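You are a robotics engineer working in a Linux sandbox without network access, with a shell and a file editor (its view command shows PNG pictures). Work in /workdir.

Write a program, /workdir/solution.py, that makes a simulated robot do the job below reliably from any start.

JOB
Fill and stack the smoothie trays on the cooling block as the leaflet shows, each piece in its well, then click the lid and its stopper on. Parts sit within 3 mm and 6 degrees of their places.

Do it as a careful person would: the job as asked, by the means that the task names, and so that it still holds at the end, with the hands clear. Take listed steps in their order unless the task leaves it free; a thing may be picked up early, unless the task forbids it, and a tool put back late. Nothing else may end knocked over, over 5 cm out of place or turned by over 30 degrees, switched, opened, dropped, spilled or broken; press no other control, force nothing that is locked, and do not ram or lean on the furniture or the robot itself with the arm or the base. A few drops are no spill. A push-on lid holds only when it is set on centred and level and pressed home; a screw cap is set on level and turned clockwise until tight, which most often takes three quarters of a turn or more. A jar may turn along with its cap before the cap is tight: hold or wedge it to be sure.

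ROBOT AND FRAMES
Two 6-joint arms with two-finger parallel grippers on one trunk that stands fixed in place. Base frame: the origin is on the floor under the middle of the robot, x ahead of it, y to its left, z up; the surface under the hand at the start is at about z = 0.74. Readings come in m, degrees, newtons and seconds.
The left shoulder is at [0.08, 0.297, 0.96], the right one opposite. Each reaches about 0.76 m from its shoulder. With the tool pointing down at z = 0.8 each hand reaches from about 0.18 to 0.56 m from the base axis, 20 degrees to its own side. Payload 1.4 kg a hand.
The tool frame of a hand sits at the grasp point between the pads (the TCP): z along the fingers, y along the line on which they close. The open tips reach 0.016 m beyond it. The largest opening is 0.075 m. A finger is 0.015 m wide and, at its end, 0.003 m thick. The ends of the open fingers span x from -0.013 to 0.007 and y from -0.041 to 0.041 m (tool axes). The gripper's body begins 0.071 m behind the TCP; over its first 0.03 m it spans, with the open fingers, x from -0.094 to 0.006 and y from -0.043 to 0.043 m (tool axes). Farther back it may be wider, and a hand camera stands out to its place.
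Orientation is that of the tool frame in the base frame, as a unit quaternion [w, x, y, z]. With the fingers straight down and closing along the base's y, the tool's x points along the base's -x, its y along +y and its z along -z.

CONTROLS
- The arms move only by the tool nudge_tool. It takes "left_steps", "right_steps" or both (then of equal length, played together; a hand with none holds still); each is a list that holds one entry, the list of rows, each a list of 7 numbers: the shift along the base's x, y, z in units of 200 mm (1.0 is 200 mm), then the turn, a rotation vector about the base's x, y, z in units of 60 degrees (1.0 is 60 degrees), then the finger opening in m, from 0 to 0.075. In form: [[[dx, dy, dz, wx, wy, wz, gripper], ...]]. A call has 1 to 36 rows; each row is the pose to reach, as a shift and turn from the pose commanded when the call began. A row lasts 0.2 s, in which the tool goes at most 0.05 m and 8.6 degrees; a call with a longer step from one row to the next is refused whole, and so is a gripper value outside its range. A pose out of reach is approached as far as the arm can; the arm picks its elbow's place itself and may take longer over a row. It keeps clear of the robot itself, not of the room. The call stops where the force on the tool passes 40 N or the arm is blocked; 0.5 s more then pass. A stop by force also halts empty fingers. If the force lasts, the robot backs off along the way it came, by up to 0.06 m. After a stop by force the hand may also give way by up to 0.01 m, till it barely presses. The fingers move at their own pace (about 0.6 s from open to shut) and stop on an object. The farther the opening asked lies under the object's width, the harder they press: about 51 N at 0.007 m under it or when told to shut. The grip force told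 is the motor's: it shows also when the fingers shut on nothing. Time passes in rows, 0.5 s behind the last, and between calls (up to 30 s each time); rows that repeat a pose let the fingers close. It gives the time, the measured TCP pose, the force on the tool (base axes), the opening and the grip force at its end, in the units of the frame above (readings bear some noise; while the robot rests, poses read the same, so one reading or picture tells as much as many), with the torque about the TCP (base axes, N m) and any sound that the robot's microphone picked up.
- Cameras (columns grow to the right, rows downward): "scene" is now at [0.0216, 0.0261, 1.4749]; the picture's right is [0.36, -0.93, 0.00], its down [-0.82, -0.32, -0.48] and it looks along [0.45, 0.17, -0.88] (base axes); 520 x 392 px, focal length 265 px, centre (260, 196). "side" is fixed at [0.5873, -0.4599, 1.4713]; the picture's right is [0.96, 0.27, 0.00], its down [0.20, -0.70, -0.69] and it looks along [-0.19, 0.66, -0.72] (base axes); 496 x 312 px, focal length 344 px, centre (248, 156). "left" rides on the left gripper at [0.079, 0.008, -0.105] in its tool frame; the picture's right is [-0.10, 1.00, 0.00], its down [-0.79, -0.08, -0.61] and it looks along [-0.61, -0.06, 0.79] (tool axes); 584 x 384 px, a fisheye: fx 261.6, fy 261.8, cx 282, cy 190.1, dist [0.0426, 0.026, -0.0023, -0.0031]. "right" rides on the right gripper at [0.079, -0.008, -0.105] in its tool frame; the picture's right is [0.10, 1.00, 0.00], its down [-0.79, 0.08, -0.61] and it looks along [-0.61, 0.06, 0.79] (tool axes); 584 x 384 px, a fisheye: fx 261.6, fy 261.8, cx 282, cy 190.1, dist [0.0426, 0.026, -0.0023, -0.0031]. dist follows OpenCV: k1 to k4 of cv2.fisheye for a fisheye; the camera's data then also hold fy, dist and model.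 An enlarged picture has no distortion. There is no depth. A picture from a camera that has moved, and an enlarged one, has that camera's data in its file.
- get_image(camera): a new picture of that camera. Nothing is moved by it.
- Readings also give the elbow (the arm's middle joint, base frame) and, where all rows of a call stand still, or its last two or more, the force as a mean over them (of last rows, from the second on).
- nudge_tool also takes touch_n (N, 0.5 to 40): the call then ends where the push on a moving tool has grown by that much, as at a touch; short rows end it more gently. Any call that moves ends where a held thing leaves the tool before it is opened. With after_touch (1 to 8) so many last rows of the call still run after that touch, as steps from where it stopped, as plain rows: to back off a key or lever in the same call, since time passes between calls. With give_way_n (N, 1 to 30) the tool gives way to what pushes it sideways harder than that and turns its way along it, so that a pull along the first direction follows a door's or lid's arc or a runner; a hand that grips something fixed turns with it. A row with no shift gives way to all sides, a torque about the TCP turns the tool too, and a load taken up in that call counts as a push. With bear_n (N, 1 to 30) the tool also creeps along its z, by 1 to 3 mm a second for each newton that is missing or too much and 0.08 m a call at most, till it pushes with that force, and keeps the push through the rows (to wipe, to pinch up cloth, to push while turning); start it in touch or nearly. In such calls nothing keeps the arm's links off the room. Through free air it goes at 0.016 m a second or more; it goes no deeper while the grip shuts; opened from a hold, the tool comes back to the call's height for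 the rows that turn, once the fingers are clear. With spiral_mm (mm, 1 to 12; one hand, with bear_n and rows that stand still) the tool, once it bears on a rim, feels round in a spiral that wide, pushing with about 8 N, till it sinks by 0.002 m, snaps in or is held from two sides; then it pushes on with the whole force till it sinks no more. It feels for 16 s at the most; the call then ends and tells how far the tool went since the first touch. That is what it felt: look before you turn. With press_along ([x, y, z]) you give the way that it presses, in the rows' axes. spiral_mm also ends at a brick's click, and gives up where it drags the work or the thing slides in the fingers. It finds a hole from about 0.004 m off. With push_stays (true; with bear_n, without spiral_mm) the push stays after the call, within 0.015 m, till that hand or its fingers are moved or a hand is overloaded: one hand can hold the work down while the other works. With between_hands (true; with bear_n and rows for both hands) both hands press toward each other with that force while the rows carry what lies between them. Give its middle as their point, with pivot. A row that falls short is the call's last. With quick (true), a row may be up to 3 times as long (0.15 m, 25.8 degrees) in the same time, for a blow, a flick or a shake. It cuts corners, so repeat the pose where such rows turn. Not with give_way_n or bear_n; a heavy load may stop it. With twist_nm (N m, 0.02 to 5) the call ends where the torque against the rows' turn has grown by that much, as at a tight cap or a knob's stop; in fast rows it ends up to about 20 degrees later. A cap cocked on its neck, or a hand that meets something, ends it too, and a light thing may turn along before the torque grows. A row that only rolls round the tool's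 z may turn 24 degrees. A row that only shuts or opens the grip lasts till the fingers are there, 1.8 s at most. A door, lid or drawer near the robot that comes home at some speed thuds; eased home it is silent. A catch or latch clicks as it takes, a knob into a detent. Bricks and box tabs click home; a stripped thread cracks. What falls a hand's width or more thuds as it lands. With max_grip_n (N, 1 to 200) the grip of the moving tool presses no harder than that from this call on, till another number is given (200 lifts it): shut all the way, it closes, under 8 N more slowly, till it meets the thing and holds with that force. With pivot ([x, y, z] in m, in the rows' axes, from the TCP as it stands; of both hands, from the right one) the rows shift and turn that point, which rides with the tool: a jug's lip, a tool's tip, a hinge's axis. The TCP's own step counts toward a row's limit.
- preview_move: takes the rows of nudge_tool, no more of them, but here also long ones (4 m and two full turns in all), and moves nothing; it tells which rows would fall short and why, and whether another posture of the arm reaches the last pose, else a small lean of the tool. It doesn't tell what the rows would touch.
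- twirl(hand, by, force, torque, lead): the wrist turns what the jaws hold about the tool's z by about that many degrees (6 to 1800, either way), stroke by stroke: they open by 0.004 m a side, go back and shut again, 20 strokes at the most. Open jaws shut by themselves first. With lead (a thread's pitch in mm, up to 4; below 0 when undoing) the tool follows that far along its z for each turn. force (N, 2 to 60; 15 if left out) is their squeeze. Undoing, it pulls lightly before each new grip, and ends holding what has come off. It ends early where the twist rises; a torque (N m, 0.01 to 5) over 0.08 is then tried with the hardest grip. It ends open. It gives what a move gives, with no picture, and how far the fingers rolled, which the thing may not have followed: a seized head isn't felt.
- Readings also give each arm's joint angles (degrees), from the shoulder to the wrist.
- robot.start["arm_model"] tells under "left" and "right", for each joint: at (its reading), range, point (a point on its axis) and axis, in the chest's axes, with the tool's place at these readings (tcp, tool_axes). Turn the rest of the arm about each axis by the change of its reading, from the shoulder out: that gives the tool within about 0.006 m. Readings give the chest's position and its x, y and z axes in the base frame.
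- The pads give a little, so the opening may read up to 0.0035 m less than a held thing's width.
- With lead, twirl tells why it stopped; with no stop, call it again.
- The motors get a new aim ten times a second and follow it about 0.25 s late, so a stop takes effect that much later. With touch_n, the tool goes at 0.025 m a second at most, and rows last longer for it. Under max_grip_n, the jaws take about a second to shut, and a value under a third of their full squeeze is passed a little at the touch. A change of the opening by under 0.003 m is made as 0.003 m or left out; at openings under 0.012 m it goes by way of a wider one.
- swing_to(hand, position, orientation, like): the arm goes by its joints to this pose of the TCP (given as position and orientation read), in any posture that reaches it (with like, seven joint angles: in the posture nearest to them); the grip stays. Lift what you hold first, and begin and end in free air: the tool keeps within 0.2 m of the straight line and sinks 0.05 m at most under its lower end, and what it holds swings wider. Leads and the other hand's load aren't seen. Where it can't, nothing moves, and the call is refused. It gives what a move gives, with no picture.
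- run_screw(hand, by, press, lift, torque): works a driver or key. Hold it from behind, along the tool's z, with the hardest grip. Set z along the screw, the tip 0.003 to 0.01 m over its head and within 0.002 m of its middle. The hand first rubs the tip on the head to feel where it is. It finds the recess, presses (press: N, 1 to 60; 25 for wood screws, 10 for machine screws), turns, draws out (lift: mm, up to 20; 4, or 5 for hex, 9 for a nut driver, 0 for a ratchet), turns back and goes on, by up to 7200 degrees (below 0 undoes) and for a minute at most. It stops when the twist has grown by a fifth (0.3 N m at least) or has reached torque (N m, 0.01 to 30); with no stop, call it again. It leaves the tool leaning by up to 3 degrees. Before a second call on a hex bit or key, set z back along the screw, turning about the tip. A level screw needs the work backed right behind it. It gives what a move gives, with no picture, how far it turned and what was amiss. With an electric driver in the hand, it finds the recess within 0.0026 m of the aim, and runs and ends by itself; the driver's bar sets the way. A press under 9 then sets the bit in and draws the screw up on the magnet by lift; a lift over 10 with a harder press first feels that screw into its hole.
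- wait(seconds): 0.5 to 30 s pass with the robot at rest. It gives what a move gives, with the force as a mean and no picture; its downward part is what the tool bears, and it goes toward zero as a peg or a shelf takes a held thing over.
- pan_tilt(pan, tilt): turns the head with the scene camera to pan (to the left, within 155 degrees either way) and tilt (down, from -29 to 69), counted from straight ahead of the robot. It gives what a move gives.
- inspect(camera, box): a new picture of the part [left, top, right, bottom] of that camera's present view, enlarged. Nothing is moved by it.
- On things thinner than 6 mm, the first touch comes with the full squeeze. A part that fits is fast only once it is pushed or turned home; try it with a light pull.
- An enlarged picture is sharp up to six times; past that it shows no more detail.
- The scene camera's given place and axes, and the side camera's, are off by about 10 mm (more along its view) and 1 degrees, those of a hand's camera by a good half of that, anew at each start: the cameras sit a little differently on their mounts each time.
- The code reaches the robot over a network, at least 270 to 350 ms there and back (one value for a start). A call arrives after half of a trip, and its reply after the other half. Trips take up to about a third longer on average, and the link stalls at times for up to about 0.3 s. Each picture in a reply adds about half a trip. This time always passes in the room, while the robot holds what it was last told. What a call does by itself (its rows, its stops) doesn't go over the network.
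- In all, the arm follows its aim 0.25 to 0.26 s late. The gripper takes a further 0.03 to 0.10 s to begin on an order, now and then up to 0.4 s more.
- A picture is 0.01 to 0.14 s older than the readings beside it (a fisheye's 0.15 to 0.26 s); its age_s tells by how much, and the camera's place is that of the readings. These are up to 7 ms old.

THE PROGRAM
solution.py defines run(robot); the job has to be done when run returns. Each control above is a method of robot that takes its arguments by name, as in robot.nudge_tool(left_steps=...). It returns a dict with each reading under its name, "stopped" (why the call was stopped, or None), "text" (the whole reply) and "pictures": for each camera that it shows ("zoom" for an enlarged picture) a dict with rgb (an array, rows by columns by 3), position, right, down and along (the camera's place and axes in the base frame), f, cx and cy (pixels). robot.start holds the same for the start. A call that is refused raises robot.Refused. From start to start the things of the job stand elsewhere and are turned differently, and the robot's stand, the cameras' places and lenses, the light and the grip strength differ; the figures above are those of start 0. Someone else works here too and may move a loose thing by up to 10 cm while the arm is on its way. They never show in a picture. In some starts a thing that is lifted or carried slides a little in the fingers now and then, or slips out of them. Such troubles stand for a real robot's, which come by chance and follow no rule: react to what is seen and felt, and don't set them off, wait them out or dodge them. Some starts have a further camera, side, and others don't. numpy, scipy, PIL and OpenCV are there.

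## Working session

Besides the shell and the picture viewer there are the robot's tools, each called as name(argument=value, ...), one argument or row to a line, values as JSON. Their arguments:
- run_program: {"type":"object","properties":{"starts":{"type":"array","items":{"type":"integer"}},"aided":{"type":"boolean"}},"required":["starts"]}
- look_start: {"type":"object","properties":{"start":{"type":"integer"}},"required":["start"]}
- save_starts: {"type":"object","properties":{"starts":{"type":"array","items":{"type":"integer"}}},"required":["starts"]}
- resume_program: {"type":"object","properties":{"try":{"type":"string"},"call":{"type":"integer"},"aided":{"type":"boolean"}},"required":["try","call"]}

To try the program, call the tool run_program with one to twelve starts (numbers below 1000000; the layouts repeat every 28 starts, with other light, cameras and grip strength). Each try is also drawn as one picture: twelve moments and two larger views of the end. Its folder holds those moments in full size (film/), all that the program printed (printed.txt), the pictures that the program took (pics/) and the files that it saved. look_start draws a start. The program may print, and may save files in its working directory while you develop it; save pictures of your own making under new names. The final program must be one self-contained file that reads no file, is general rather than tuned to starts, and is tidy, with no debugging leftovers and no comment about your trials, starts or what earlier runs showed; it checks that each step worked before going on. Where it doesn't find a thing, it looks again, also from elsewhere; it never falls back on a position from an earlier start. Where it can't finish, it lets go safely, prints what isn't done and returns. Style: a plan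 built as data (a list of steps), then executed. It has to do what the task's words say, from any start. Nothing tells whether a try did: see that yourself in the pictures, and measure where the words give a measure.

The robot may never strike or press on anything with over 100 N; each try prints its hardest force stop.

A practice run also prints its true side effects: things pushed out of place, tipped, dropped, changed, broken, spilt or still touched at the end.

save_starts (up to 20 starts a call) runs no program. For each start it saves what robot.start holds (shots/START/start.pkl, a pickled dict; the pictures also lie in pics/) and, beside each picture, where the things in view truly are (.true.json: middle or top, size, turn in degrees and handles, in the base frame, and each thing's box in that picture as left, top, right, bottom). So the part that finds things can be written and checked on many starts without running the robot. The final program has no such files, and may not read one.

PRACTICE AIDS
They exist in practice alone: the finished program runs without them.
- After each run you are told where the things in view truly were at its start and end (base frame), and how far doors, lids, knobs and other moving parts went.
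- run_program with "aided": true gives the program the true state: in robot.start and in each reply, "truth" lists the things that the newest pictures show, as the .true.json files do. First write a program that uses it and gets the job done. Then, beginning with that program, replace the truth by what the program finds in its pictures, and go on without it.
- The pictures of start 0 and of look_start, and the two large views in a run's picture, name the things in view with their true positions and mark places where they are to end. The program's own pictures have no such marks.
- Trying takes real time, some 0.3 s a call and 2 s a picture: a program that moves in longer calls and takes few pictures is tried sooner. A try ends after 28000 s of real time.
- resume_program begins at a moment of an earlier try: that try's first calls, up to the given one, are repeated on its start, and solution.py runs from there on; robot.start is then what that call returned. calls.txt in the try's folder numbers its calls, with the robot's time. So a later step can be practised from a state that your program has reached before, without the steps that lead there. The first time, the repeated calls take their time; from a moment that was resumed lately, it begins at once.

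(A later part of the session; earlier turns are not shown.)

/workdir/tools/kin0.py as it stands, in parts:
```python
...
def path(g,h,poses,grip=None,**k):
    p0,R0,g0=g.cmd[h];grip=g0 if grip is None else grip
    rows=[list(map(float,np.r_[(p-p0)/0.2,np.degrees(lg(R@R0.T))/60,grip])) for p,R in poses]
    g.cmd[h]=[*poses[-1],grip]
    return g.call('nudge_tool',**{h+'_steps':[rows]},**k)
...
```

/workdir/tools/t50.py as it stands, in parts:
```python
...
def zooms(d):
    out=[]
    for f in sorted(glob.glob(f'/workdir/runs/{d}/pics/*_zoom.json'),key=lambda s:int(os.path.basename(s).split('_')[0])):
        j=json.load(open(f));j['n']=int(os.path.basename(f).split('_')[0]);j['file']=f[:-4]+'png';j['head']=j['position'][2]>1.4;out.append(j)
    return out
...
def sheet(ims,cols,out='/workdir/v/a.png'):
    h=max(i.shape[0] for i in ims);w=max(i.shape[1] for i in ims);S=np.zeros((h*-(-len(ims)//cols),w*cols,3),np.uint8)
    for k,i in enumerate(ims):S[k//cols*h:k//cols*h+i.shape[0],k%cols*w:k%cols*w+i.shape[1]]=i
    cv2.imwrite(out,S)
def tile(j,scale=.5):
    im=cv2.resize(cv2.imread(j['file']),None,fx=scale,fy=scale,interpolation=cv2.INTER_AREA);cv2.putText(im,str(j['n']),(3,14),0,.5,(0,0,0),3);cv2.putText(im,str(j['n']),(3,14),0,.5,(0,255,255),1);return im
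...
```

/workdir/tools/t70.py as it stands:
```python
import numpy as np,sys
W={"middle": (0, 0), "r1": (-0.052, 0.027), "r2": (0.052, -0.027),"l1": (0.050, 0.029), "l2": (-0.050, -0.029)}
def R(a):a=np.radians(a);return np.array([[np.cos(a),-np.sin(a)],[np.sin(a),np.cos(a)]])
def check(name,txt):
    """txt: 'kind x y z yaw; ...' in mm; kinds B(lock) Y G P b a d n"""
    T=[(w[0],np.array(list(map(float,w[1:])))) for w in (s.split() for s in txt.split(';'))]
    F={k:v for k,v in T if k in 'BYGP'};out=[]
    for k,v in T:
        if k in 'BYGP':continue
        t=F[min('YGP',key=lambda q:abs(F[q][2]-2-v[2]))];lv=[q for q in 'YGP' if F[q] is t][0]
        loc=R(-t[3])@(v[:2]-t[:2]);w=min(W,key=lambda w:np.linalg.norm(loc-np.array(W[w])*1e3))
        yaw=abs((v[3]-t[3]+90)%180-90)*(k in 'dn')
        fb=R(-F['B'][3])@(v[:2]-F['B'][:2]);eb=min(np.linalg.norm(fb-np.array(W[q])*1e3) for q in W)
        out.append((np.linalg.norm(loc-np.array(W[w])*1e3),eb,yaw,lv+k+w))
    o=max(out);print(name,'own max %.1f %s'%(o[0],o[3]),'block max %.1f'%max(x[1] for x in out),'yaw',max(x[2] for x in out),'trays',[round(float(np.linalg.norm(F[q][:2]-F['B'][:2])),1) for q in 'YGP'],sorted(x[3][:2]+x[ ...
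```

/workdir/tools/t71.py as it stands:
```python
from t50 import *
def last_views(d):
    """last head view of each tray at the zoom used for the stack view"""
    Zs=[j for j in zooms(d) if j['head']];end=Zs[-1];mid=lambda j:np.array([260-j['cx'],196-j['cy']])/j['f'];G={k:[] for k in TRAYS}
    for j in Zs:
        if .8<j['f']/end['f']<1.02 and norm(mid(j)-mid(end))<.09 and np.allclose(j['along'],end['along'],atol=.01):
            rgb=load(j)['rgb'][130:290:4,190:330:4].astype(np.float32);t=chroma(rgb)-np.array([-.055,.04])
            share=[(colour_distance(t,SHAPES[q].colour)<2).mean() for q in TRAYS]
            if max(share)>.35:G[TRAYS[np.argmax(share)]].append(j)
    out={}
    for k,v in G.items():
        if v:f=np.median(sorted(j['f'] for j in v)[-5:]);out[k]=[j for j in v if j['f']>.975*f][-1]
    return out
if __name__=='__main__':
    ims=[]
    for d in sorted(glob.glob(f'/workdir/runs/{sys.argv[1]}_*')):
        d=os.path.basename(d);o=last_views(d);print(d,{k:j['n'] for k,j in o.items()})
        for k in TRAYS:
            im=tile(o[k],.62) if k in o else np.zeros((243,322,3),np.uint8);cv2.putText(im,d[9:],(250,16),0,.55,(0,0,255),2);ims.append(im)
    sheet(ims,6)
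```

run_program(
  starts=[51836,53237,54638,56039,57440,58841,60242,61643,63044,64445,65846,67247],
)

```text
start 51836: the program ran to its end; ended at 2027 s after 1036 calls; force stops 0; side effects: none; picture: runs/076_start51836/film.png
truly, at the start (base frame, m): cooling block middle [0.426, 0.282, 0.755], turned 100.0 degrees; yellow freezer tray middle [0.475, 0.67, 0.768], turned -90.0 degrees; banana round middle [0.332, -0.037, 0.76], turned 10.0 degrees; banana round middle [0.329, 0.021, 0.76], turned 13.0 degrees; banana round middle [0.332, 0.078, 0.76], turned 11.0 degrees; large date middle [0.384, 0.02, 0.758], turned -8.0 degrees; large date middle [0.385, 0.077, 0.758], turned 0.0 degrees; green freezer tray middle [0.332, 0.494, 0.768], turned 0.0 degrees; banana round middle [0.332, 0.132, 0.76], turned 11.0 degrees; dried apricot middle [0.277, 0.019, 0.758], turned -10.0 degrees; banana round middle [0.438, -0.083, 0.76], turned 79.0 degrees; brazil nut middle [0.385, -0.09, 0.758], turned -1.0 degrees; brazil nut middle [0.386, -0.038, 0.758], turned 1.0 degrees; pink freezer tray middle [0.297, 0.706, 0.768], turned -72.0 degrees; dried apricot middle [0.225, 0.063, 0.753], turned 84.0 degrees; banana round middle [0.214, -0.037, 0.755], turned 39.0 degrees
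truly, at the end (base frame, m): cooling block middle [0.425, 0.282, 0.755], turned 100.0 degrees; yellow freezer tray middle [0.425, 0.282, 0.783], turned -80.0 degrees; banana round middle [0.442, 0.337, 0.813], turned 67.0 degrees; banana round middle [0.443, 0.338, 0.782], turned 49.0 degrees; banana round middle [0.407, 0.226, 0.782], turned 48.0 degrees; large date middle [0.386, 0.326, 0.842], turned -79.0 degrees; large date middle [0.46, 0.238, 0.78], turned -80.0 degrees; green freezer tray middle [0.424, 0.282, 0.814], turned -80.0 degrees; banana round middle [0.425, 0.282, 0.782], turned 18.0 degrees; dried apricot middle [0.406, 0.225, 0.842], turned 90.0 degrees; banana round middle [0.406, 0.226, 0.813], turned 94.0 degrees; brazil nut middle [0.386, 0.325, 0.811], turned -80.0 degrees; brazil nut middle [0.462, 0.238, 0.811], turned -81.0 degrees; pink freezer tray middle [0.424, 0.281, 0.845], turned -80.0 degrees; dried apricot middle [0.441, 0.337, 0.842], turned -167.0 degrees; banana round middle [0.424, 0.281, 0.844], turned -142.0 degrees
apricot in the pink tray (round 1): the apricot can't be put down as it is held
apricot in the pink tray (round 2): the left arm did not get there: stopped in row 9 (left hand): the held thing left the tool; the commanded pose is now the measured one
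All steps are done.

start 53237: the program ran to its end; ended at 2341 s after 1197 calls; force stops 0; side effects: none; picture: runs/076_start53237/film.png
truly, at the start (base frame, m): cooling block middle [0.553, 0.241, 0.755], turned -97.0 degrees; yellow freezer tray middle [0.575, 0.62, 0.768], turned -90.0 degrees; banana round middle [0.432, -0.087, 0.76], turned 10.0 degrees; banana round middle [0.429, -0.029, 0.76], turned 13.0 degrees; banana round middle [0.384, 0.131, 0.75], turned -9.0 degrees; large date middle [0.484, -0.03, 0.758], turned -8.0 degrees; large date middle [0.485, 0.027, 0.758], turned 0.0 degrees; green freezer tray middle [0.54, 0.432, 0.768], turned 0.0 degrees; banana round middle [0.432, 0.082, 0.76], turned 11.0 degrees; dried apricot middle [0.409, 0.02, 0.758], turned 174.0 degrees; banana round middle [0.336, -0.143, 0.76], turned -4.0 degrees; brazil nut middle [0.516, -0.141, 0.758], turned -146.0 degrees; brazil nut middle [0.486, -0.088, 0.758], turned 1.0 degrees; pink freezer tray middle [0.415, 0.62, 0.768], turned -90.0 degrees; dried apricot middle [0.345, 0.03, 0.758], turned -142.0 degrees; banana round middle [0.376, -0.084, 0.76], turned -11.0 degrees
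truly, at the end (base frame, m): cooling block middle [0.553, 0.241, 0.755], turned -98.0 degrees; yellow freezer tray middle [0.553, 0.241, 0.783], turned -98.0 degrees; banana round middle [0.519, 0.193, 0.813], turned 64.0 degrees; banana round middle [0.586, 0.289, 0.813], turned 52.0 degrees; banana round middle [0.519, 0.193, 0.782], turned 76.0 degrees; large date middle [0.576, 0.19, 0.842], turned 82.0 degrees; large date middle [0.532, 0.295, 0.842], turned 84.0 degrees; green freezer tray middle [0.553, 0.242, 0.814], turned -98.0 degrees; banana round middle [0.552, 0.241, 0.782], turned 28.0 degrees; dried apricot middle [0.52, 0.192, 0.842], turned -152.0 degrees; banana round middle [0.552, 0.241, 0.844], turned 36.0 degrees; brazil nut middle [0.531, 0.295, 0.811], turned -98.0 degrees; brazil nut middle [0.576, 0.188, 0.811], turned 82.0 degrees; pink freezer tray middle [0.553, 0.241, 0.845], turned -98.0 degrees; dried apricot middle [0.588, 0.29, 0.842], turned -119.0 degrees; banana round middle [0.586, 0.289, 0.782], turned 39.0 degrees
All steps are done.

start 54638: the program ran to its end; ended at 2130 s after 1133 calls; force stops 0; side effects: none; picture: runs/076_start54638/film.png
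truly, at the start (base frame, m): cooling block middle [0.432, 0.194, 0.755], turned -6.0 degrees; yellow freezer tray middle [0.469, 0.563, 0.768], turned -91.0 degrees; banana round middle [0.211, -0.183, 0.755], turned -103.0 degrees; banana round middle [0.329, -0.078, 0.76], turned 13.0 degrees; banana round middle [0.332, -0.021, 0.76], turned 11.0 degrees; large date middle [0.446, -0.19, 0.758], turned 173.0 degrees; large date middle [0.385, -0.023, 0.758], turned 0.0 degrees; green freezer tray middle [0.43, 0.376, 0.768], turned -1.0 degrees; banana round middle [0.332, 0.032, 0.76], turned 11.0 degrees; dried apricot middle [0.277, -0.081, 0.758], turned -10.0 degrees; banana round middle [0.306, -0.193, 0.76], turned -130.0 degrees; brazil nut middle [0.225, -0.125, 0.748], turned -88.0 degrees; brazil nut middle [0.387, -0.17, 0.758], turned 173.0 degrees; pink freezer tray middle [0.263, 0.449, 0.768], turned -92.0 degrees; dried apricot middle [0.274, -0.024, 0.758], turned -18.0 degrees; banana round middle [0.386, -0.072, 0.76], turned 48.0 degrees
truly, at the end (base frame, m): cooling block middle [0.432, 0.195, 0.755], turned -6.0 degrees; yellow freezer tray middle [0.431, 0.194, 0.783], turned 174.0 degrees; banana round middle [0.429, 0.194, 0.844], turned -120.0 degrees; banana round middle [0.477, 0.16, 0.813], turned -115.0 degrees; banana round middle [0.382, 0.227, 0.782], turned 90.0 degrees; large date middle [0.482, 0.219, 0.842], turned -6.0 degrees; large date middle [0.378, 0.172, 0.78], turned -7.0 degrees; green freezer tray middle [0.43, 0.194, 0.814], turned -6.0 degrees; banana round middle [0.431, 0.194, 0.782], turned 59.0 degrees; dried apricot middle [0.478, 0.161, 0.842], turned 44.0 degrees; banana round middle [0.38,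 0.227, 0.813], turned -118.0 degrees; brazil nut middle [0.481, 0.218, 0.811], turned 173.0 degrees; brazil nut middle [0.378, 0.17, 0.811], turned 174.0 degrees; pink freezer tray middle [0.43, 0.194, 0.845], turned 174.0 degrees; dried apricot middle [0.38, 0.227, 0.842], turned 9.0 degrees; banana round middle [0.479, 0.161, 0.782], turned 28.0 degrees
All steps are done.

start 56039: the program ran to its end; ended at 2576 s after 1391 calls; force stops 0; side effects: none; picture: runs/076_start56039/film.png
truly, at the start (base frame, m): cooling block middle [0.488, 0.183, 0.755], turned 99.0 degrees; yellow freezer tray middle [0.624, 0.566, 0.768], turned -90.0 degrees; banana round middle [0.482, -0.137, 0.76], turned 10.0 degrees; banana round middle [0.479, -0.079, 0.76], turned 13.0 degrees; banana round middle [0.595, -0.167, 0.76], turned 177.0 degrees; large date middle [0.534, -0.08, 0.758], turned -8.0 degrees; large date middle [0.535, -0.023, 0.758], turned 0.0 degrees; green freezer tray middle [0.484, 0.385, 0.768], turned 1.0 degrees; banana round middle [0.482, 0.032, 0.76], turned 11.0 degrees; dried apricot middle [0.48, -0.024, 0.758], turned -170.0 degrees; banana round middle [0.372, -0.154, 0.755], turned 91.0 degrees; brazil nut middle [0.698, -0.223, 0.758], turned 62.0 degrees; brazil nut middle [0.432, -0.188, 0.758], turned 100.0 degrees; pink freezer tray middle [0.464, 0.566, 0.768], turned -90.0 degrees; dried apricot middle [0.424, -0.024, 0.758], turned -18.0 degrees; banana round middle [0.426, -0.134, 0.76], turned -11.0 degrees
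truly, at the end (base frame, m): cooling block middle [0.488, 0.183, 0.755], turned 99.0 degrees; yellow freezer tray middle [0.487, 0.183, 0.783], turned -81.0 degrees; banana round middle [0.468, 0.129, 0.813], turned 25.0 degrees; banana round middle [0.469, 0.129, 0.782], turned 31.0 degrees; banana round middle [0.485, 0.183, 0.844], turned -125.0 degrees; large date middle [0.522, 0.139, 0.842], turned 100.0 degrees; large date middle [0.524, 0.137, 0.78], turned -80.0 degrees; green freezer tray middle [0.487, 0.184, 0.814], turned -81.0 degrees; banana round middle [0.487, 0.184, 0.782], turned -33.0 degrees; dried apricot middle [0.468, 0.127, 0.842], turned -161.0 degrees; banana round middle [0.506, 0.239, 0.813], turned -129.0 degrees; brazil nut middle [0.451, 0.229, 0.811], turned 99.0 degrees; brazil nut middle [0.523, 0.14, 0.811], turned -83.0 degrees; pink freezer tray middle [0.486, 0.184, 0.845], turned -81.0 degrees; dried apricot middle [0.505, 0.239, 0.842], turned 14.0 degrees; banana round middle [0.507, 0.239, 0.782], turned 60.0 degrees
All steps are done.

start 57440: the program ran to its end; ended at 2084 s after 1088 calls; force stops 0; side effects: none; picture: runs/076_start57440/film.png
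truly, at the start (base frame, m): cooling block middle [0.331, 0.264, 0.755], turned 177.0 degrees; yellow freezer tray middle [0.464, 0.644, 0.768], turned -92.0 degrees; banana round middle [0.332, -0.036, 0.76], turned 10.0 degrees; banana round middle [0.272, -0.092, 0.76], turned 165.0 degrees; banana round middle [0.332, 0.079, 0.76], turned 11.0 degrees; large date middle [0.384, 0.02, 0.758], turned -8.0 degrees; large date middle [0.39, 0.086, 0.758], turned 129.0 degrees; green freezer tray middle [0.402, 0.443, 0.768], turned -9.0 degrees; banana round middle [0.332, 0.132, 0.76], turned 11.0 degrees; dried apricot middle [0.277, 0.019, 0.758], turned -10.0 degrees; banana round middle [0.221, -0.005, 0.755], turned 133.0 degrees; brazil nut middle [0.569, -0.129, 0.749], turned 56.0 degrees; brazil nut middle [0.386, -0.038, 0.758], turned 1.0 degrees; pink freezer tray middle [0.304, 0.648, 0.768], turned -92.0 degrees; dried apricot middle [0.274, 0.076, 0.758], turned -18.0 degrees; banana round middle [0.276, -0.034, 0.76], turned -11.0 degrees
truly, at the end (base frame, m): cooling block middle [0.331, 0.264, 0.755], turned 177.0 degrees; yellow freezer tray middle [0.331, 0.263, 0.783], turned 177.0 degrees; banana round middle [0.381, 0.233, 0.782], turned -23.0 degrees; banana round middle [0.281, 0.292, 0.813], turned -178.0 degrees; banana round middle [0.28, 0.293, 0.782], turned 20.0 degrees; large date middle [0.279, 0.237, 0.78], turned -3.0 degrees; large date middle [0.382, 0.289, 0.78], turned 177.0 degrees; green freezer tray middle [0.331, 0.263, 0.814], turned -3.0 degrees; banana round middle [0.33, 0.264, 0.782], turned 19.0 degrees; dried apricot middle [0.381, 0.233, 0.842], turned -55.0 degrees; banana round middle [0.33, 0.264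, 0.844], turned 17.0 degrees; brazil nut middle [0.383, 0.289, 0.811], turned 176.0 degrees; brazil nut middle [0.28, 0.238, 0.811], turned -4.0 degrees; pink freezer tray middle [0.331, 0.264, 0.845], turned 176.0 degrees; dried apricot middle [0.28, 0.294, 0.842], turned -49.0 degrees; banana round middle [0.382, 0.233, 0.813], turned 5.0 degrees
nut in the green tray (long 1): the nut is no longer where it was
date in the pink tray (long 1): the fingers did not get round the date
All steps are done.

start 58841: the program ran to its end; ended at 2567 s after 1332 calls; force stops 0; side effects: none; picture: runs/076_start58841/film.png
truly, at the start (base frame, m): cooling block middle [0.515, 0.194, 0.755], turned -88.0 degrees; yellow freezer tray middle [0.575, 0.57, 0.768], turned -90.0 degrees; banana round middle [0.432, -0.137, 0.76], turned 10.0 degrees; banana round middle [0.429, -0.079, 0.76], turned 13.0 degrees; banana round middle [0.432, -0.022, 0.76], turned 11.0 degrees; large date middle [0.484, -0.08, 0.758], turned -8.0 degrees; large date middle [0.485, -0.023, 0.758], turned 0.0 degrees; green freezer tray middle [0.54, 0.382, 0.768], turned 0.0 degrees; banana round middle [0.482, 0.043, 0.76], turned 69.0 degrees; dried apricot middle [0.377, -0.081, 0.758], turned -10.0 degrees; banana round middle [0.371, -0.21, 0.76], turned 165.0 degrees; brazil nut middle [0.529, -0.182, 0.758], turned -139.0 degrees; brazil nut middle [0.486, -0.138, 0.758], turned 1.0 degrees; pink freezer tray middle [0.415, 0.57, 0.768], turned -90.0 degrees; dried apricot middle [0.558, 0.032, 0.758], turned -2.0 degrees; banana round middle [0.337, -0.151, 0.76], turned 29.0 degrees
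truly, at the end (base frame, m): cooling block middle [0.515, 0.194, 0.755], turned -88.0 degrees; yellow freezer tray middle [0.514, 0.194, 0.783], turned -88.0 degrees; banana round middle [0.538, 0.247, 0.813], turned 51.0 degrees; banana round middle [0.538, 0.247, 0.782], turned 48.0 degrees; banana round middle [0.49, 0.142, 0.782], turned 38.0 degrees; large date middle [0.482, 0.244, 0.842], turned -89.0 degrees; large date middle [0.484, 0.244, 0.78], turned -89.0 degrees; green freezer tray middle [0.514, 0.194, 0.814], turned -88.0 degrees; banana round middle [0.514, 0.194, 0.782], turned 80.0 degrees; dried apricot middle [0.488, 0.141, 0.842], turned 27.0 degrees; banana round middle [0.513, 0.194, 0.844], turned 148.0 degrees; brazil nut middle [0.483, 0.243, 0.811], turned -88.0 degrees; brazil nut middle [0.543, 0.144, 0.811], turned -89.0 degrees; pink freezer tray middle [0.514, 0.193, 0.845], turned -88.0 degrees; dried apricot middle [0.539, 0.246, 0.842], turned 8.0 degrees; banana round middle [0.488, 0.142, 0.813], turned 74.0 degrees
All steps are done.

start 60242: the program ran to its end; ended at 2548 s after 1336 calls; force stops 0; side effects: none; picture: runs/076_start60242/film.png
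truly, at the start (base frame, m): cooling block middle [0.534, 0.189, 0.755], turned 160.0 degrees; yellow freezer tray middle [0.575, 0.57, 0.768], turned -90.0 degrees; banana round middle [0.432, -0.137, 0.76], turned 10.0 degrees; banana round middle [0.429, -0.079, 0.76], turned 13.0 degrees; banana round middle [0.432, -0.022, 0.76], turned 11.0 degrees; large date middle [0.524, -0.154, 0.758], turned 4.0 degrees; large date middle [0.485, -0.023, 0.758], turned 0.0 degrees; green freezer tray middle [0.536, 0.399, 0.768], turned -2.0 degrees; banana round middle [0.432, 0.032, 0.76], turned 11.0 degrees; dried apricot middle [0.377, -0.081, 0.758], turned -10.0 degrees; banana round middle [0.323, -0.152, 0.755], turned 174.0 degrees; brazil nut middle [0.519, -0.208, 0.758], turned -69.0 degrees; brazil nut middle [0.437, -0.203, 0.758], turned 155.0 degrees; pink freezer tray middle [0.415, 0.57, 0.768], turned -90.0 degrees; dried apricot middle [0.374, -0.024, 0.758], turned -18.0 degrees; banana round middle [0.376, -0.134, 0.76], turned -11.0 degrees
truly, at the end (base frame, m): cooling block middle [0.534, 0.189, 0.755], turned 160.0 degrees; yellow freezer tray middle [0.534, 0.189, 0.783], turned 159.0 degrees; banana round middle [0.535, 0.189, 0.844], turned 60.0 degrees; banana round middle [0.572, 0.145, 0.782], turned 30.0 degrees; banana round middle [0.494, 0.233, 0.782], turned 18.0 degrees; large date middle [0.478, 0.181, 0.842], turned -21.0 degrees; large date middle [0.477, 0.179, 0.78], turned -20.0 degrees; green freezer tray middle [0.533, 0.189, 0.814], turned -21.0 degrees; banana round middle [0.533, 0.188, 0.782], turned 34.0 degrees; dried apricot middle [0.494, 0.233, 0.842], turned 26.0 degrees; banana round middle [0.571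, 0.145, 0.813], turned -82.0 degrees; brazil nut middle [0.476, 0.179, 0.811], turned -21.0 degrees; brazil nut middle [0.59, 0.199, 0.811], turned -20.0 degrees; pink freezer tray middle [0.534, 0.189, 0.845], turned 159.0 degrees; dried apricot middle [0.533, 0.188, 0.811], turned 43.0 degrees; banana round middle [0.494, 0.231, 0.813], turned 75.0 degrees
date in the yellow tray (long 1): the fingers did not close on the date
banana in the green tray (round 2): the banana did not get down into its well
All steps are done.

start 61643: the program ran to its end; ended at 2292 s after 1148 calls; force stops 0; side effects: none; picture: runs/076_start61643/film.png
truly, at the start (base frame, m): cooling block middle [0.456, 0.102, 0.755], turned -178.0 degrees; yellow freezer tray middle [0.525, 0.47, 0.768], turned -90.0 degrees; banana round middle [0.328, -0.277, 0.76], turned 12.0 degrees; banana round middle [0.348, -0.224, 0.76], turned -8.0 degrees; banana round middle [0.382, -0.122, 0.76], turned 11.0 degrees; large date middle [0.434, -0.18, 0.758], turned -8.0 degrees; large date middle [0.435, -0.123, 0.758], turned 0.0 degrees; green freezer tray middle [0.49, 0.282, 0.768], turned 0.0 degrees; banana round middle [0.382, -0.068, 0.76], turned 11.0 degrees; dried apricot middle [0.271, -0.202, 0.751], turned -16.0 degrees; banana round middle [0.272, -0.267, 0.755], turned -126.0 degrees; brazil nut middle [0.435, -0.29, 0.758], turned -1.0 degrees; brazil nut middle [0.58, -0.313, 0.758], turned 166.0 degrees; pink freezer tray middle [0.356, 0.532, 0.768], turned -72.0 degrees; dried apricot middle [0.324, -0.149, 0.758], turned 96.0 degrees; banana round middle [0.441, -0.238, 0.76], turned 116.0 degrees
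truly, at the end (base frame, m): cooling block middle [0.456, 0.102, 0.755], turned -178.0 degrees; yellow freezer tray middle [0.456, 0.102, 0.783], turned -178.0 degrees; banana round middle [0.509, 0.076, 0.813], turned 36.0 degrees; banana round middle [0.403, 0.126, 0.813], turned -32.0 degrees; banana round middle [0.403, 0.128, 0.782], turned -14.0 degrees; large date middle [0.408, 0.073, 0.842], turned 2.0 degrees; large date middle [0.406, 0.071, 0.78], turned 2.0 degrees; green freezer tray middle [0.455, 0.101, 0.814], turned 2.0 degrees; banana round middle [0.456, 0.102, 0.782], turned 33.0 degrees; dried apricot middle [0.509, 0.077, 0.842], turned 2.0 degrees; banana round middle [0.455, 0.102, 0.844], turned -55.0 degrees; brazil nut middle [0.505, 0.133, 0.811], turned -177.0 degrees; brazil nut middle [0.407, 0.07, 0.811], turned -179.0 degrees; pink freezer tray middle [0.455, 0.102, 0.845], turned -178.0 degrees; dried apricot middle [0.403, 0.128, 0.842], turned 41.0 degrees; banana round middle [0.508, 0.076, 0.782], turned 167.0 degrees
All steps are done.

start 63044: the program ran to its end; ended at 1845 s after 969 calls; force stops 0; side effects: none; picture: runs/076_start63044/film.png
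truly, at the start (base frame, m): cooling block middle [0.347, 0.09, 0.755], turned 18.0 degrees; yellow freezer tray middle [0.523, 0.47, 0.768], turned -14.0 degrees; banana round middle [0.332, -0.237, 0.76], turned 10.0 degrees; banana round middle [0.329, -0.179, 0.76], turned 13.0 degrees; banana round middle [0.332, -0.122, 0.76], turned 11.0 degrees; large date middle [0.384, -0.18, 0.758], turned -8.0 degrees; large date middle [0.385, -0.123, 0.758], turned 0.0 degrees; green freezer tray middle [0.44, 0.282, 0.768], turned 0.0 degrees; banana round middle [0.332, -0.068, 0.76], turned 11.0 degrees; dried apricot middle [0.277, -0.181, 0.758], turned -10.0 degrees; banana round middle [0.276, -0.29, 0.76], turned -16.0 degrees; brazil nut middle [0.385, -0.29, 0.758], turned -1.0 degrees; brazil nut middle [0.386, -0.238, 0.758], turned 1.0 degrees; pink freezer tray middle [0.315, 0.47, 0.768], turned -90.0 degrees; dried apricot middle [0.274, -0.124, 0.758], turned -18.0 degrees; banana round middle [0.276, -0.234, 0.76], turned -11.0 degrees
truly, at the end (base frame, m): cooling block middle [0.347, 0.09, 0.755], turned 18.0 degrees; yellow freezer tray middle [0.348, 0.091, 0.783], turned 18.0 degrees; banana round middle [0.291, 0.1, 0.813], turned -38.0 degrees; banana round middle [0.291, 0.1, 0.782], turned -43.0 degrees; banana round middle [0.406, 0.081, 0.782], turned 25.0 degrees; large date middle [0.388, 0.133, 0.842], turned 18.0 degrees; large date middle [0.386, 0.134, 0.78], turned 18.0 degrees; green freezer tray middle [0.347, 0.09, 0.814], turned 18.0 degrees; banana round middle [0.347, 0.091, 0.782], turned -68.0 degrees; dried apricot middle [0.291, 0.101, 0.842], turned 1.0 degrees; banana round middle [0.405, 0.08, 0.813], turned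 133.0 degrees; brazil nut middle [0.386, 0.132, 0.811], turned 18.0 degrees; brazil nut middle [0.308, 0.048, 0.811], turned 16.0 degrees; pink freezer tray middle [0.347, 0.09, 0.845], turned -162.0 degrees; dried apricot middle [0.347, 0.09, 0.811], turned 54.0 degrees; banana round middle [0.349, 0.09, 0.844], turned -51.0 degrees
date in the yellow tray (long 2): the date is no longer where it was
All steps are done.

start 64445: the program ran to its end; ended at 2414 s after 1260 calls; force stops 0; side effects: none; picture: runs/076_start64445/film.png
truly, at the start (base frame, m): cooling block middle [0.431, 0.138, 0.755], turned -78.0 degrees; yellow freezer tray middle [0.484, 0.522, 0.768], turned -2.0 degrees; banana round middle [0.332, -0.186, 0.76], turned 10.0 degrees; banana round middle [0.437, -0.254, 0.76], turned 15.0 degrees; banana round middle [0.332, -0.071, 0.76], turned 11.0 degrees; large date middle [0.384, -0.13, 0.758], turned -8.0 degrees; large date middle [0.385, -0.073, 0.758], turned 0.0 degrees; green freezer tray middle [0.421, 0.34, 0.768], turned -3.0 degrees; banana round middle [0.332, -0.018, 0.76], turned 11.0 degrees; dried apricot middle [0.277, -0.131, 0.758], turned -10.0 degrees; banana round middle [0.276, -0.24, 0.76], turned -16.0 degrees; brazil nut middle [0.392, -0.251, 0.758], turned -95.0 degrees; brazil nut middle [0.386, -0.188, 0.758], turned 1.0 degrees; pink freezer tray middle [0.305, 0.534, 0.768], turned -93.0 degrees; dried apricot middle [0.274, -0.074, 0.758], turned -18.0 degrees; banana round middle [0.276, -0.184, 0.76], turned -11.0 degrees
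truly, at the end (base frame, m): cooling block middle [0.431, 0.139, 0.755], turned -78.0 degrees; yellow freezer tray middle [0.43, 0.139, 0.783], turned -78.0 degrees; banana round middle [0.444, 0.196, 0.813], turned 83.0 degrees; banana round middle [0.415, 0.082, 0.813], turned 39.0 degrees; banana round middle [0.445, 0.196, 0.782], turned 102.0 degrees; large date middle [0.465, 0.095, 0.842], turned -78.0 degrees; large date middle [0.39, 0.182, 0.78], turned -77.0 degrees; green freezer tray middle [0.43, 0.139, 0.814], turned -78.0 degrees; banana round middle [0.429, 0.14, 0.782], turned 53.0 degrees; dried apricot middle [0.443, 0.195, 0.842], turned 42.0 degrees; banana round middle [0.428, 0.139, 0.844], turned 34.0 degrees; brazil nut middle [0.39, 0.18, 0.811], turned 103.0 degrees; brazil nut middle [0.467, 0.096, 0.811], turned 102.0 degrees; pink freezer tray middle [0.429, 0.139, 0.845], turned 102.0 degrees; dried apricot middle [0.429, 0.14, 0.811], turned -1.0 degrees; banana round middle [0.414, 0.082, 0.782], turned 68.0 degrees
apricot in the pink tray (round 2): the left arm did not get there: stopped in row 19 (left hand): the held thing left the tool; the commanded pose is now the measured one
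lid on the pink tray: the left arm did not get there: stopped in row 9 (left hand): the held thing left the tool; the commanded pose is now the measured one
All steps are done.

start 65846: the program ran to its end; ended at 1914 s after 1003 calls; force stops 0; side effects: none; picture: runs/076_start65846/film.png
truly, at the start (base frame, m): cooling block middle [0.396, 0.142, 0.755], turned -162.0 degrees; yellow freezer tray middle [0.621, 0.515, 0.766], turned 77.0 degrees; banana round middle [0.447, -0.215, 0.76], turned 49.0 degrees; banana round middle [0.379, -0.129, 0.76], turned 13.0 degrees; banana round middle [0.382, -0.072, 0.76], turned 11.0 degrees; large date middle [0.44, -0.14, 0.758], turned 67.0 degrees; large date middle [0.435, -0.073, 0.758], turned 0.0 degrees; green freezer tray middle [0.49, 0.332, 0.768], turned 0.0 degrees; banana round middle [0.382, -0.018, 0.76], turned 11.0 degrees; dried apricot middle [0.327, -0.131, 0.758], turned -10.0 degrees; banana round middle [0.326, -0.24, 0.76], turned -16.0 degrees; brazil nut middle [0.606, -0.271, 0.758], turned 15.0 degrees; brazil nut middle [0.508, -0.24, 0.758], turned -102.0 degrees; pink freezer tray middle [0.365, 0.52, 0.768], turned -90.0 degrees; dried apricot middle [0.275, -0.06, 0.753], turned 73.0 degrees; banana round middle [0.275, -0.177, 0.755], turned -6.0 degrees
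truly, at the end (base frame, m): cooling block middle [0.396, 0.142, 0.755], turned -162.0 degrees; yellow freezer tray middle [0.396, 0.143, 0.783], turned 18.0 degrees; banana round middle [0.395, 0.142, 0.844], turned 82.0 degrees; banana round middle [0.454, 0.133, 0.782], turned -6.0 degrees; banana round middle [0.337, 0.153, 0.782], turned 122.0 degrees; large date middle [0.356, 0.1, 0.842], turned 18.0 degrees; large date middle [0.358, 0.1, 0.78], turned 17.0 degrees; green freezer tray middle [0.395, 0.142, 0.814], turned 18.0 degrees; banana round middle [0.395, 0.143, 0.782], turned 53.0 degrees; dried apricot middle [0.337, 0.153, 0.842], turned -20.0 degrees; banana round middle [0.453, 0.132, 0.813], turned -25.0 degrees; brazil nut middle [0.356, 0.1, 0.811], turned 18.0 degrees; brazil nut middle [0.433, 0.185, 0.811], turned 16.0 degrees; pink freezer tray middle [0.394, 0.143, 0.845], turned -162.0 degrees; dried apricot middle [0.453, 0.133, 0.842], turned -177.0 degrees; banana round middle [0.338, 0.154, 0.813], turned 23.0 degrees
All steps are done.

start 67247: the program ran to its end; ended at 2223 s after 1160 calls; force stops 0; side effects: none; picture: runs/076_start67247/film.png
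truly, at the start (base frame, m): cooling block middle [0.43, 0.225, 0.755], turned 178.0 degrees; yellow freezer tray middle [0.652, 0.622, 0.768], turned -35.0 degrees; banana round middle [0.432, -0.086, 0.76], turned 10.0 degrees; banana round middle [0.379, -0.059, 0.76], turned -160.0 degrees; banana round middle [0.432, 0.029, 0.76], turned 11.0 degrees; large date middle [0.484, -0.03, 0.758], turned -8.0 degrees; large date middle [0.485, 0.027, 0.758], turned 0.0 degrees; green freezer tray middle [0.47, 0.41, 0.768], turned 25.0 degrees; banana round middle [0.432, 0.106, 0.76], turned 1.0 degrees; dried apricot middle [0.56, -0.116, 0.758], turned -136.0 degrees; banana round middle [0.376, -0.14, 0.76], turned -16.0 degrees; brazil nut middle [0.485, -0.139, 0.758], turned -1.0 degrees; brazil nut middle [0.5, -0.105, 0.758], turned -1.0 degrees; pink freezer tray middle [0.46, 0.647, 0.768], turned -89.0 degrees; dried apricot middle [0.374, 0.026, 0.758], turned -18.0 degrees; banana round middle [0.321, -0.041, 0.755], turned -124.0 degrees
truly, at the end (base frame, m): cooling block middle [0.43, 0.225, 0.755], turned 178.0 degrees; yellow freezer tray middle [0.43, 0.225, 0.783], turned -2.0 degrees; banana round middle [0.48, 0.198, 0.813], turned 12.0 degrees; banana round middle [0.379, 0.255, 0.813], turned 121.0 degrees; banana round middle [0.482, 0.197, 0.782], turned -138.0 degrees; large date middle [0.482, 0.254, 0.842], turned -1.0 degrees; large date middle [0.481, 0.253, 0.78], turned -2.0 degrees; green freezer tray middle [0.43, 0.226, 0.814], turned -1.0 degrees; banana round middle [0.431, 0.225, 0.782], turned 10.0 degrees; dried apricot middle [0.482, 0.196, 0.842], turned -24.0 degrees; banana round middle [0.43, 0.225, 0.844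], turned 45.0 degrees; brazil nut middle [0.481, 0.255, 0.811], turned 179.0 degrees; brazil nut middle [0.378, 0.198, 0.811], turned -2.0 degrees; pink freezer tray middle [0.43, 0.226, 0.845], turned 179.0 degrees; dried apricot middle [0.379, 0.255, 0.842], turned 16.0 degrees; banana round middle [0.379, 0.254, 0.782], turned 148.0 degrees
nut in the green tray (long 1): the nut is no longer where it was
nut in the green tray (long 2): the nut is no longer where it was
lid on the pink tray: the fingers did not get round the lid
All steps are done.
```

```bash
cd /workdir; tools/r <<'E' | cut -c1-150
from t70 import *
check(51836,"B 425 282 755 100;Y 425 282 783 -80;b 442 337 813 0;b 443 338 782 0;b 407 226 782 0;d 386 326 842 -79;d 460 238 780 -80;G 424 282 814 -80;b 425 282 782 0;a 406 225 842 0;b 406 226 813 0;n 386 325 811 -80;n 462 238 811 -81;P 424 281 845 -80;a 441 337 842 0;b 424 281 844 0")
check(53237,"B 553 241 755 -98;Y 553 241 783 -98;b 519 193 813 0;b 586 289 813 0;b 519 193 782 0;d 576 190 842 82;d 532 295 842 84;G 553 242 814 -98;b 552 241 782 0;a 520 192 842 0;b 552 241 844 0;n 531 295 811 -98;n 576 188 811 82;P 553 241 845 -98;a 588 290 842 0;b 586 289 782 0")
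check(54638,"B 432 195 755 -6;Y 431 194 783 174;b 429 194 844 0;b 477 160 813 0;b 382 227 782 0;d 482 219 842 -6;d 378 172 780 -7;G 430 194 814 -6;b 431 194 782 0;a 478 161 842 0;b 380 227 813 0;n 481 218 811 173;n 378 170 811 174;P 430 194 845 174;a 380 227 842 0;b 479 161 782 0")
check(56039,"B 488 183 755 99;Y 487 183 783 -81;b 468 129 813 0;b 469 129 782 0;b 485 183 844 0;d 522 139 842 100;d 524 137 780 -80;G 487 184 814 -81;b 487 184 782 0;a 468 127 842 0;b 506 239 813 0;n 451 229 811 99;n 523 140 811 -83;P 486 184 845 -81;a 505 239 842 0;b 507 239 782 0")
check(57440,"B 331 264 755 177;Y 331 263 783 177;b 381 233 782 0;b 281 292 813 0;b 280 293 782 0;d 279 237 780 -3;d 382 289 780 177;G 331 263 814 -3;b 330 264 782 0;a 381 233 842 0;b 330 264 844 0;n 383 289 811 176;n 280 238 811 -4;P 331 264 845 176;a 280 294 842 0;b 382 233 813 0")
check(58841,"B 515 194 755 -88;Y 514 194 783 -88;b 538 247 813 0;b 538 247 782 0;b 490 142 782 0;d 482 244 842 -89;d 484 244 780 -89;G 514 194 814 -88;b 514 194 782 0;a 488 141 842 0;b 513 194 844 0;n 483 243 811 -88;n 543 144 811 -89;P 514 193 845 -88;a 539 246 842 0;b 488 142 813 0")
check(60242,"B 534 189 755 160;Y 534 189 783 159;b 535 189 844 0;b 572 145 782 0;b 494 233 782 0;d 478 181 842 -21;d 477 179 780 -20;G 533 189 814 -21;b 533 188 782 0;a 494 233 842 0;b 571 145 813 0;n 476 179 811 -21;n 590 199 811 -20;P 534 189 845 159;a 533 188 811 0;b 494 231 813 0")
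check(61643,"B 456 102 755 -178;Y 456 102 783 -178;b 509 76 813 0;b 403 126 813 0;b 403 128 782 0;d 408 73 842 2;d 406 71 780 2;G 455 101 814 2;b 456 102 782 0;a 509 77 842 0;b 455 102 844 0;n 505 133 811 -177;n 407 70 811 -179;P 455 102 845 -178;a 403 128 842 0;b 508 76 782 0")
check(63044,"B 347 90 755 18;Y 348 91 783 18;b 291 100 813 0;b 291 100 782 0;b 406 81 782 0;d 388 133 842 18;d 386 134 780 18;G 347 90 814 18;b 347 91 782 0;a 291 101 842 0;b 405 80 813 0;n 386 132 811 18;n 308 48 811 16;P 347 90 845 -162;a 347 90 811 0;b 349 90 844 0")
check(64445,"B 431 139 755 -78;Y 430 139 783 -78;b 444 196 813 0;b 415 82 813 0;b 445 196 782 0;d 465 95 842 -78;d 390 182 780 -77;G 430 139 814 -78;b 429 140 782 0;a 443 195 842 0;b 428 139 844 0;n 390 180 811 103;n 467 96 811 102;P 429 139 845 102;a 429 140 811 0;b 414 82 782 0")
check(65846,"B 396 142 755 -162;Y 396 143 783 18;b 395 142 844 0;b 454 133 782 0;b 337 153 782 0;d 356 100 842 18;d 358 100 780 17;G 395 142 814 18;b 395 143 782 0;a 337 153 842 0;b 453 132 813 0;n 356 100 811 18;n 433 185 811 16;P 394 143 845 -162;a 453 133 842 0;b 338 154 813 0")
check(67247,"B 430 225 755 178;Y 430 225 783 -2;b 480 198 813 0;b 379 255 813 0;b 482 197 782 0;d 482 254 842 -1;d 481 253 780 -2;G 430 226 814 -1;b 431 225 782 0;a 482 196 842 0;b 430 225 844 0;n 481 255 811 179;n 378 198 811 -2;P 430 226 845 179;a 379 255 842 0;b 379 254 782 0")
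E
tools/r <<'E'
from t50 import *
ims=[]
for d in sorted(glob.glob('/workdir/runs/076_*')):
    z=[j for j in zooms(os.path.basename(d)) if j['head']][-1];im=tile(z,.95);cv2.putText(im,d[-5:],(380,16),0,.55,(0,0,255),2);ims.append(im)
sheet(ims,4,'/workdir/v/b.png')
E
tools/r tools/t71.py 076 >/dev/null
```

```text
51836 own max 2.3 Ydl1 block max 2.3 yaw 1.0 trays [0.0, 1.0, 1.4] ['Gbr', 'Gbr', 'Gnl', 'Gnl', 'Par', 'Par', 'Pbm', 'Pdl', 'Ybm', 'Ybr', 'Ybr', 'Ydl'
53237 own max 2.8 Pdl1 block max 2.8 yaw 2.0 trays [0.0, 1.0, 0.0] ['Gbr', 'Gbr', 'Gnl', 'Gnl', 'Par', 'Par', 'Pbm', 'Pdl', 'Pdl', 'Ybm', 'Ybr', 'Ybr'
54638 own max 2.6 Gbr2 block max 4.7 yaw 1.0 trays [1.4, 2.2, 2.2] ['Gbr', 'Gbr', 'Gnl', 'Gnl', 'Par', 'Par', 'Pbm', 'Pdl', 'Ybm', 'Ybr', 'Ybr', 'Ydl'
56039 own max 1.7 Ybr2 block max 3.0 yaw 2.0 trays [1.0, 1.4, 2.2] ['Gbr', 'Gbr', 'Gnl', 'Gnl', 'Par', 'Par', 'Pbm', 'Pdl', 'Ybm', 'Ybr', 'Ybr', 'Ydl'
57440 own max 1.4 Gnl2 block max 1.8 yaw 1.0 trays [1.0, 1.0, 0.0] ['Gbr', 'Gbr', 'Gnl', 'Gnl', 'Par', 'Par', 'Pbm', 'Ybm', 'Ybr', 'Ybr', 'Ydl', 'Ydl'
58841 own max 2.4 Pdl2 block max 2.9 yaw 1.0 trays [1.0, 1.0, 1.4] ['Gbr', 'Gbr', 'Gnl', 'Gnl', 'Par', 'Par', 'Pbm', 'Pdl', 'Ybm', 'Ybr', 'Ybr', 'Ydl'
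60242 own max 1.8 Gbr1 block max 2.8 yaw 1.0 trays [0.0, 1.0, 0.0] ['Gam', 'Gbr', 'Gbr', 'Gnl', 'Gnl', 'Par', 'Pbm', 'Pdl', 'Ybm', 'Ybr', 'Ybr', 'Ydl'
61643 own max 2.6 Pdl1 block max 2.0 yaw 1.0 trays [0.0, 1.4, 1.0] ['Gbr', 'Gbr', 'Gnl', 'Gnl', 'Par', 'Par', 'Pbm', 'Pdl', 'Ybm', 'Ybr', 'Ybr', 'Ydl'
63044 own max 2.4 Pdl2 block max 2.4 yaw 2.0 trays [1.4, 0.0, 0.0] ['Gam', 'Gbr', 'Gbr', 'Gnl', 'Gnl', 'Par', 'Pbm', 'Pdl', 'Ybm', 'Ybr', 'Ybr', 'Ydl'
64445 own max 3.0 Pdl2 block max 4.9 yaw 1.0 trays [1.0, 1.0, 2.0] ['Gam', 'Gbr', 'Gbr', 'Gnl', 'Gnl', 'Par', 'Pbm', 'Pdl', 'Ybm', 'Ybr', 'Ybr', 'Ydl'
65846 own max 2.5 Gbr1 block max 2.4 yaw 2.0 trays [1.0, 1.0, 2.2] ['Gbr', 'Gbr', 'Gnl', 'Gnl', 'Par', 'Par', 'Pbm', 'Pdl', 'Ybm', 'Ybr', 'Ybr', 'Ydl'
67247 own max 2.2 Par1 block max 2.8 yaw 1.0 trays [0.0, 1.0, 1.0] ['Gbr', 'Gbr', 'Gnl', 'Gnl', 'Par', 'Par', 'Pbm', 'Pdl', 'Ybm', 'Ybr', 'Ybr', 'Ydl'
```

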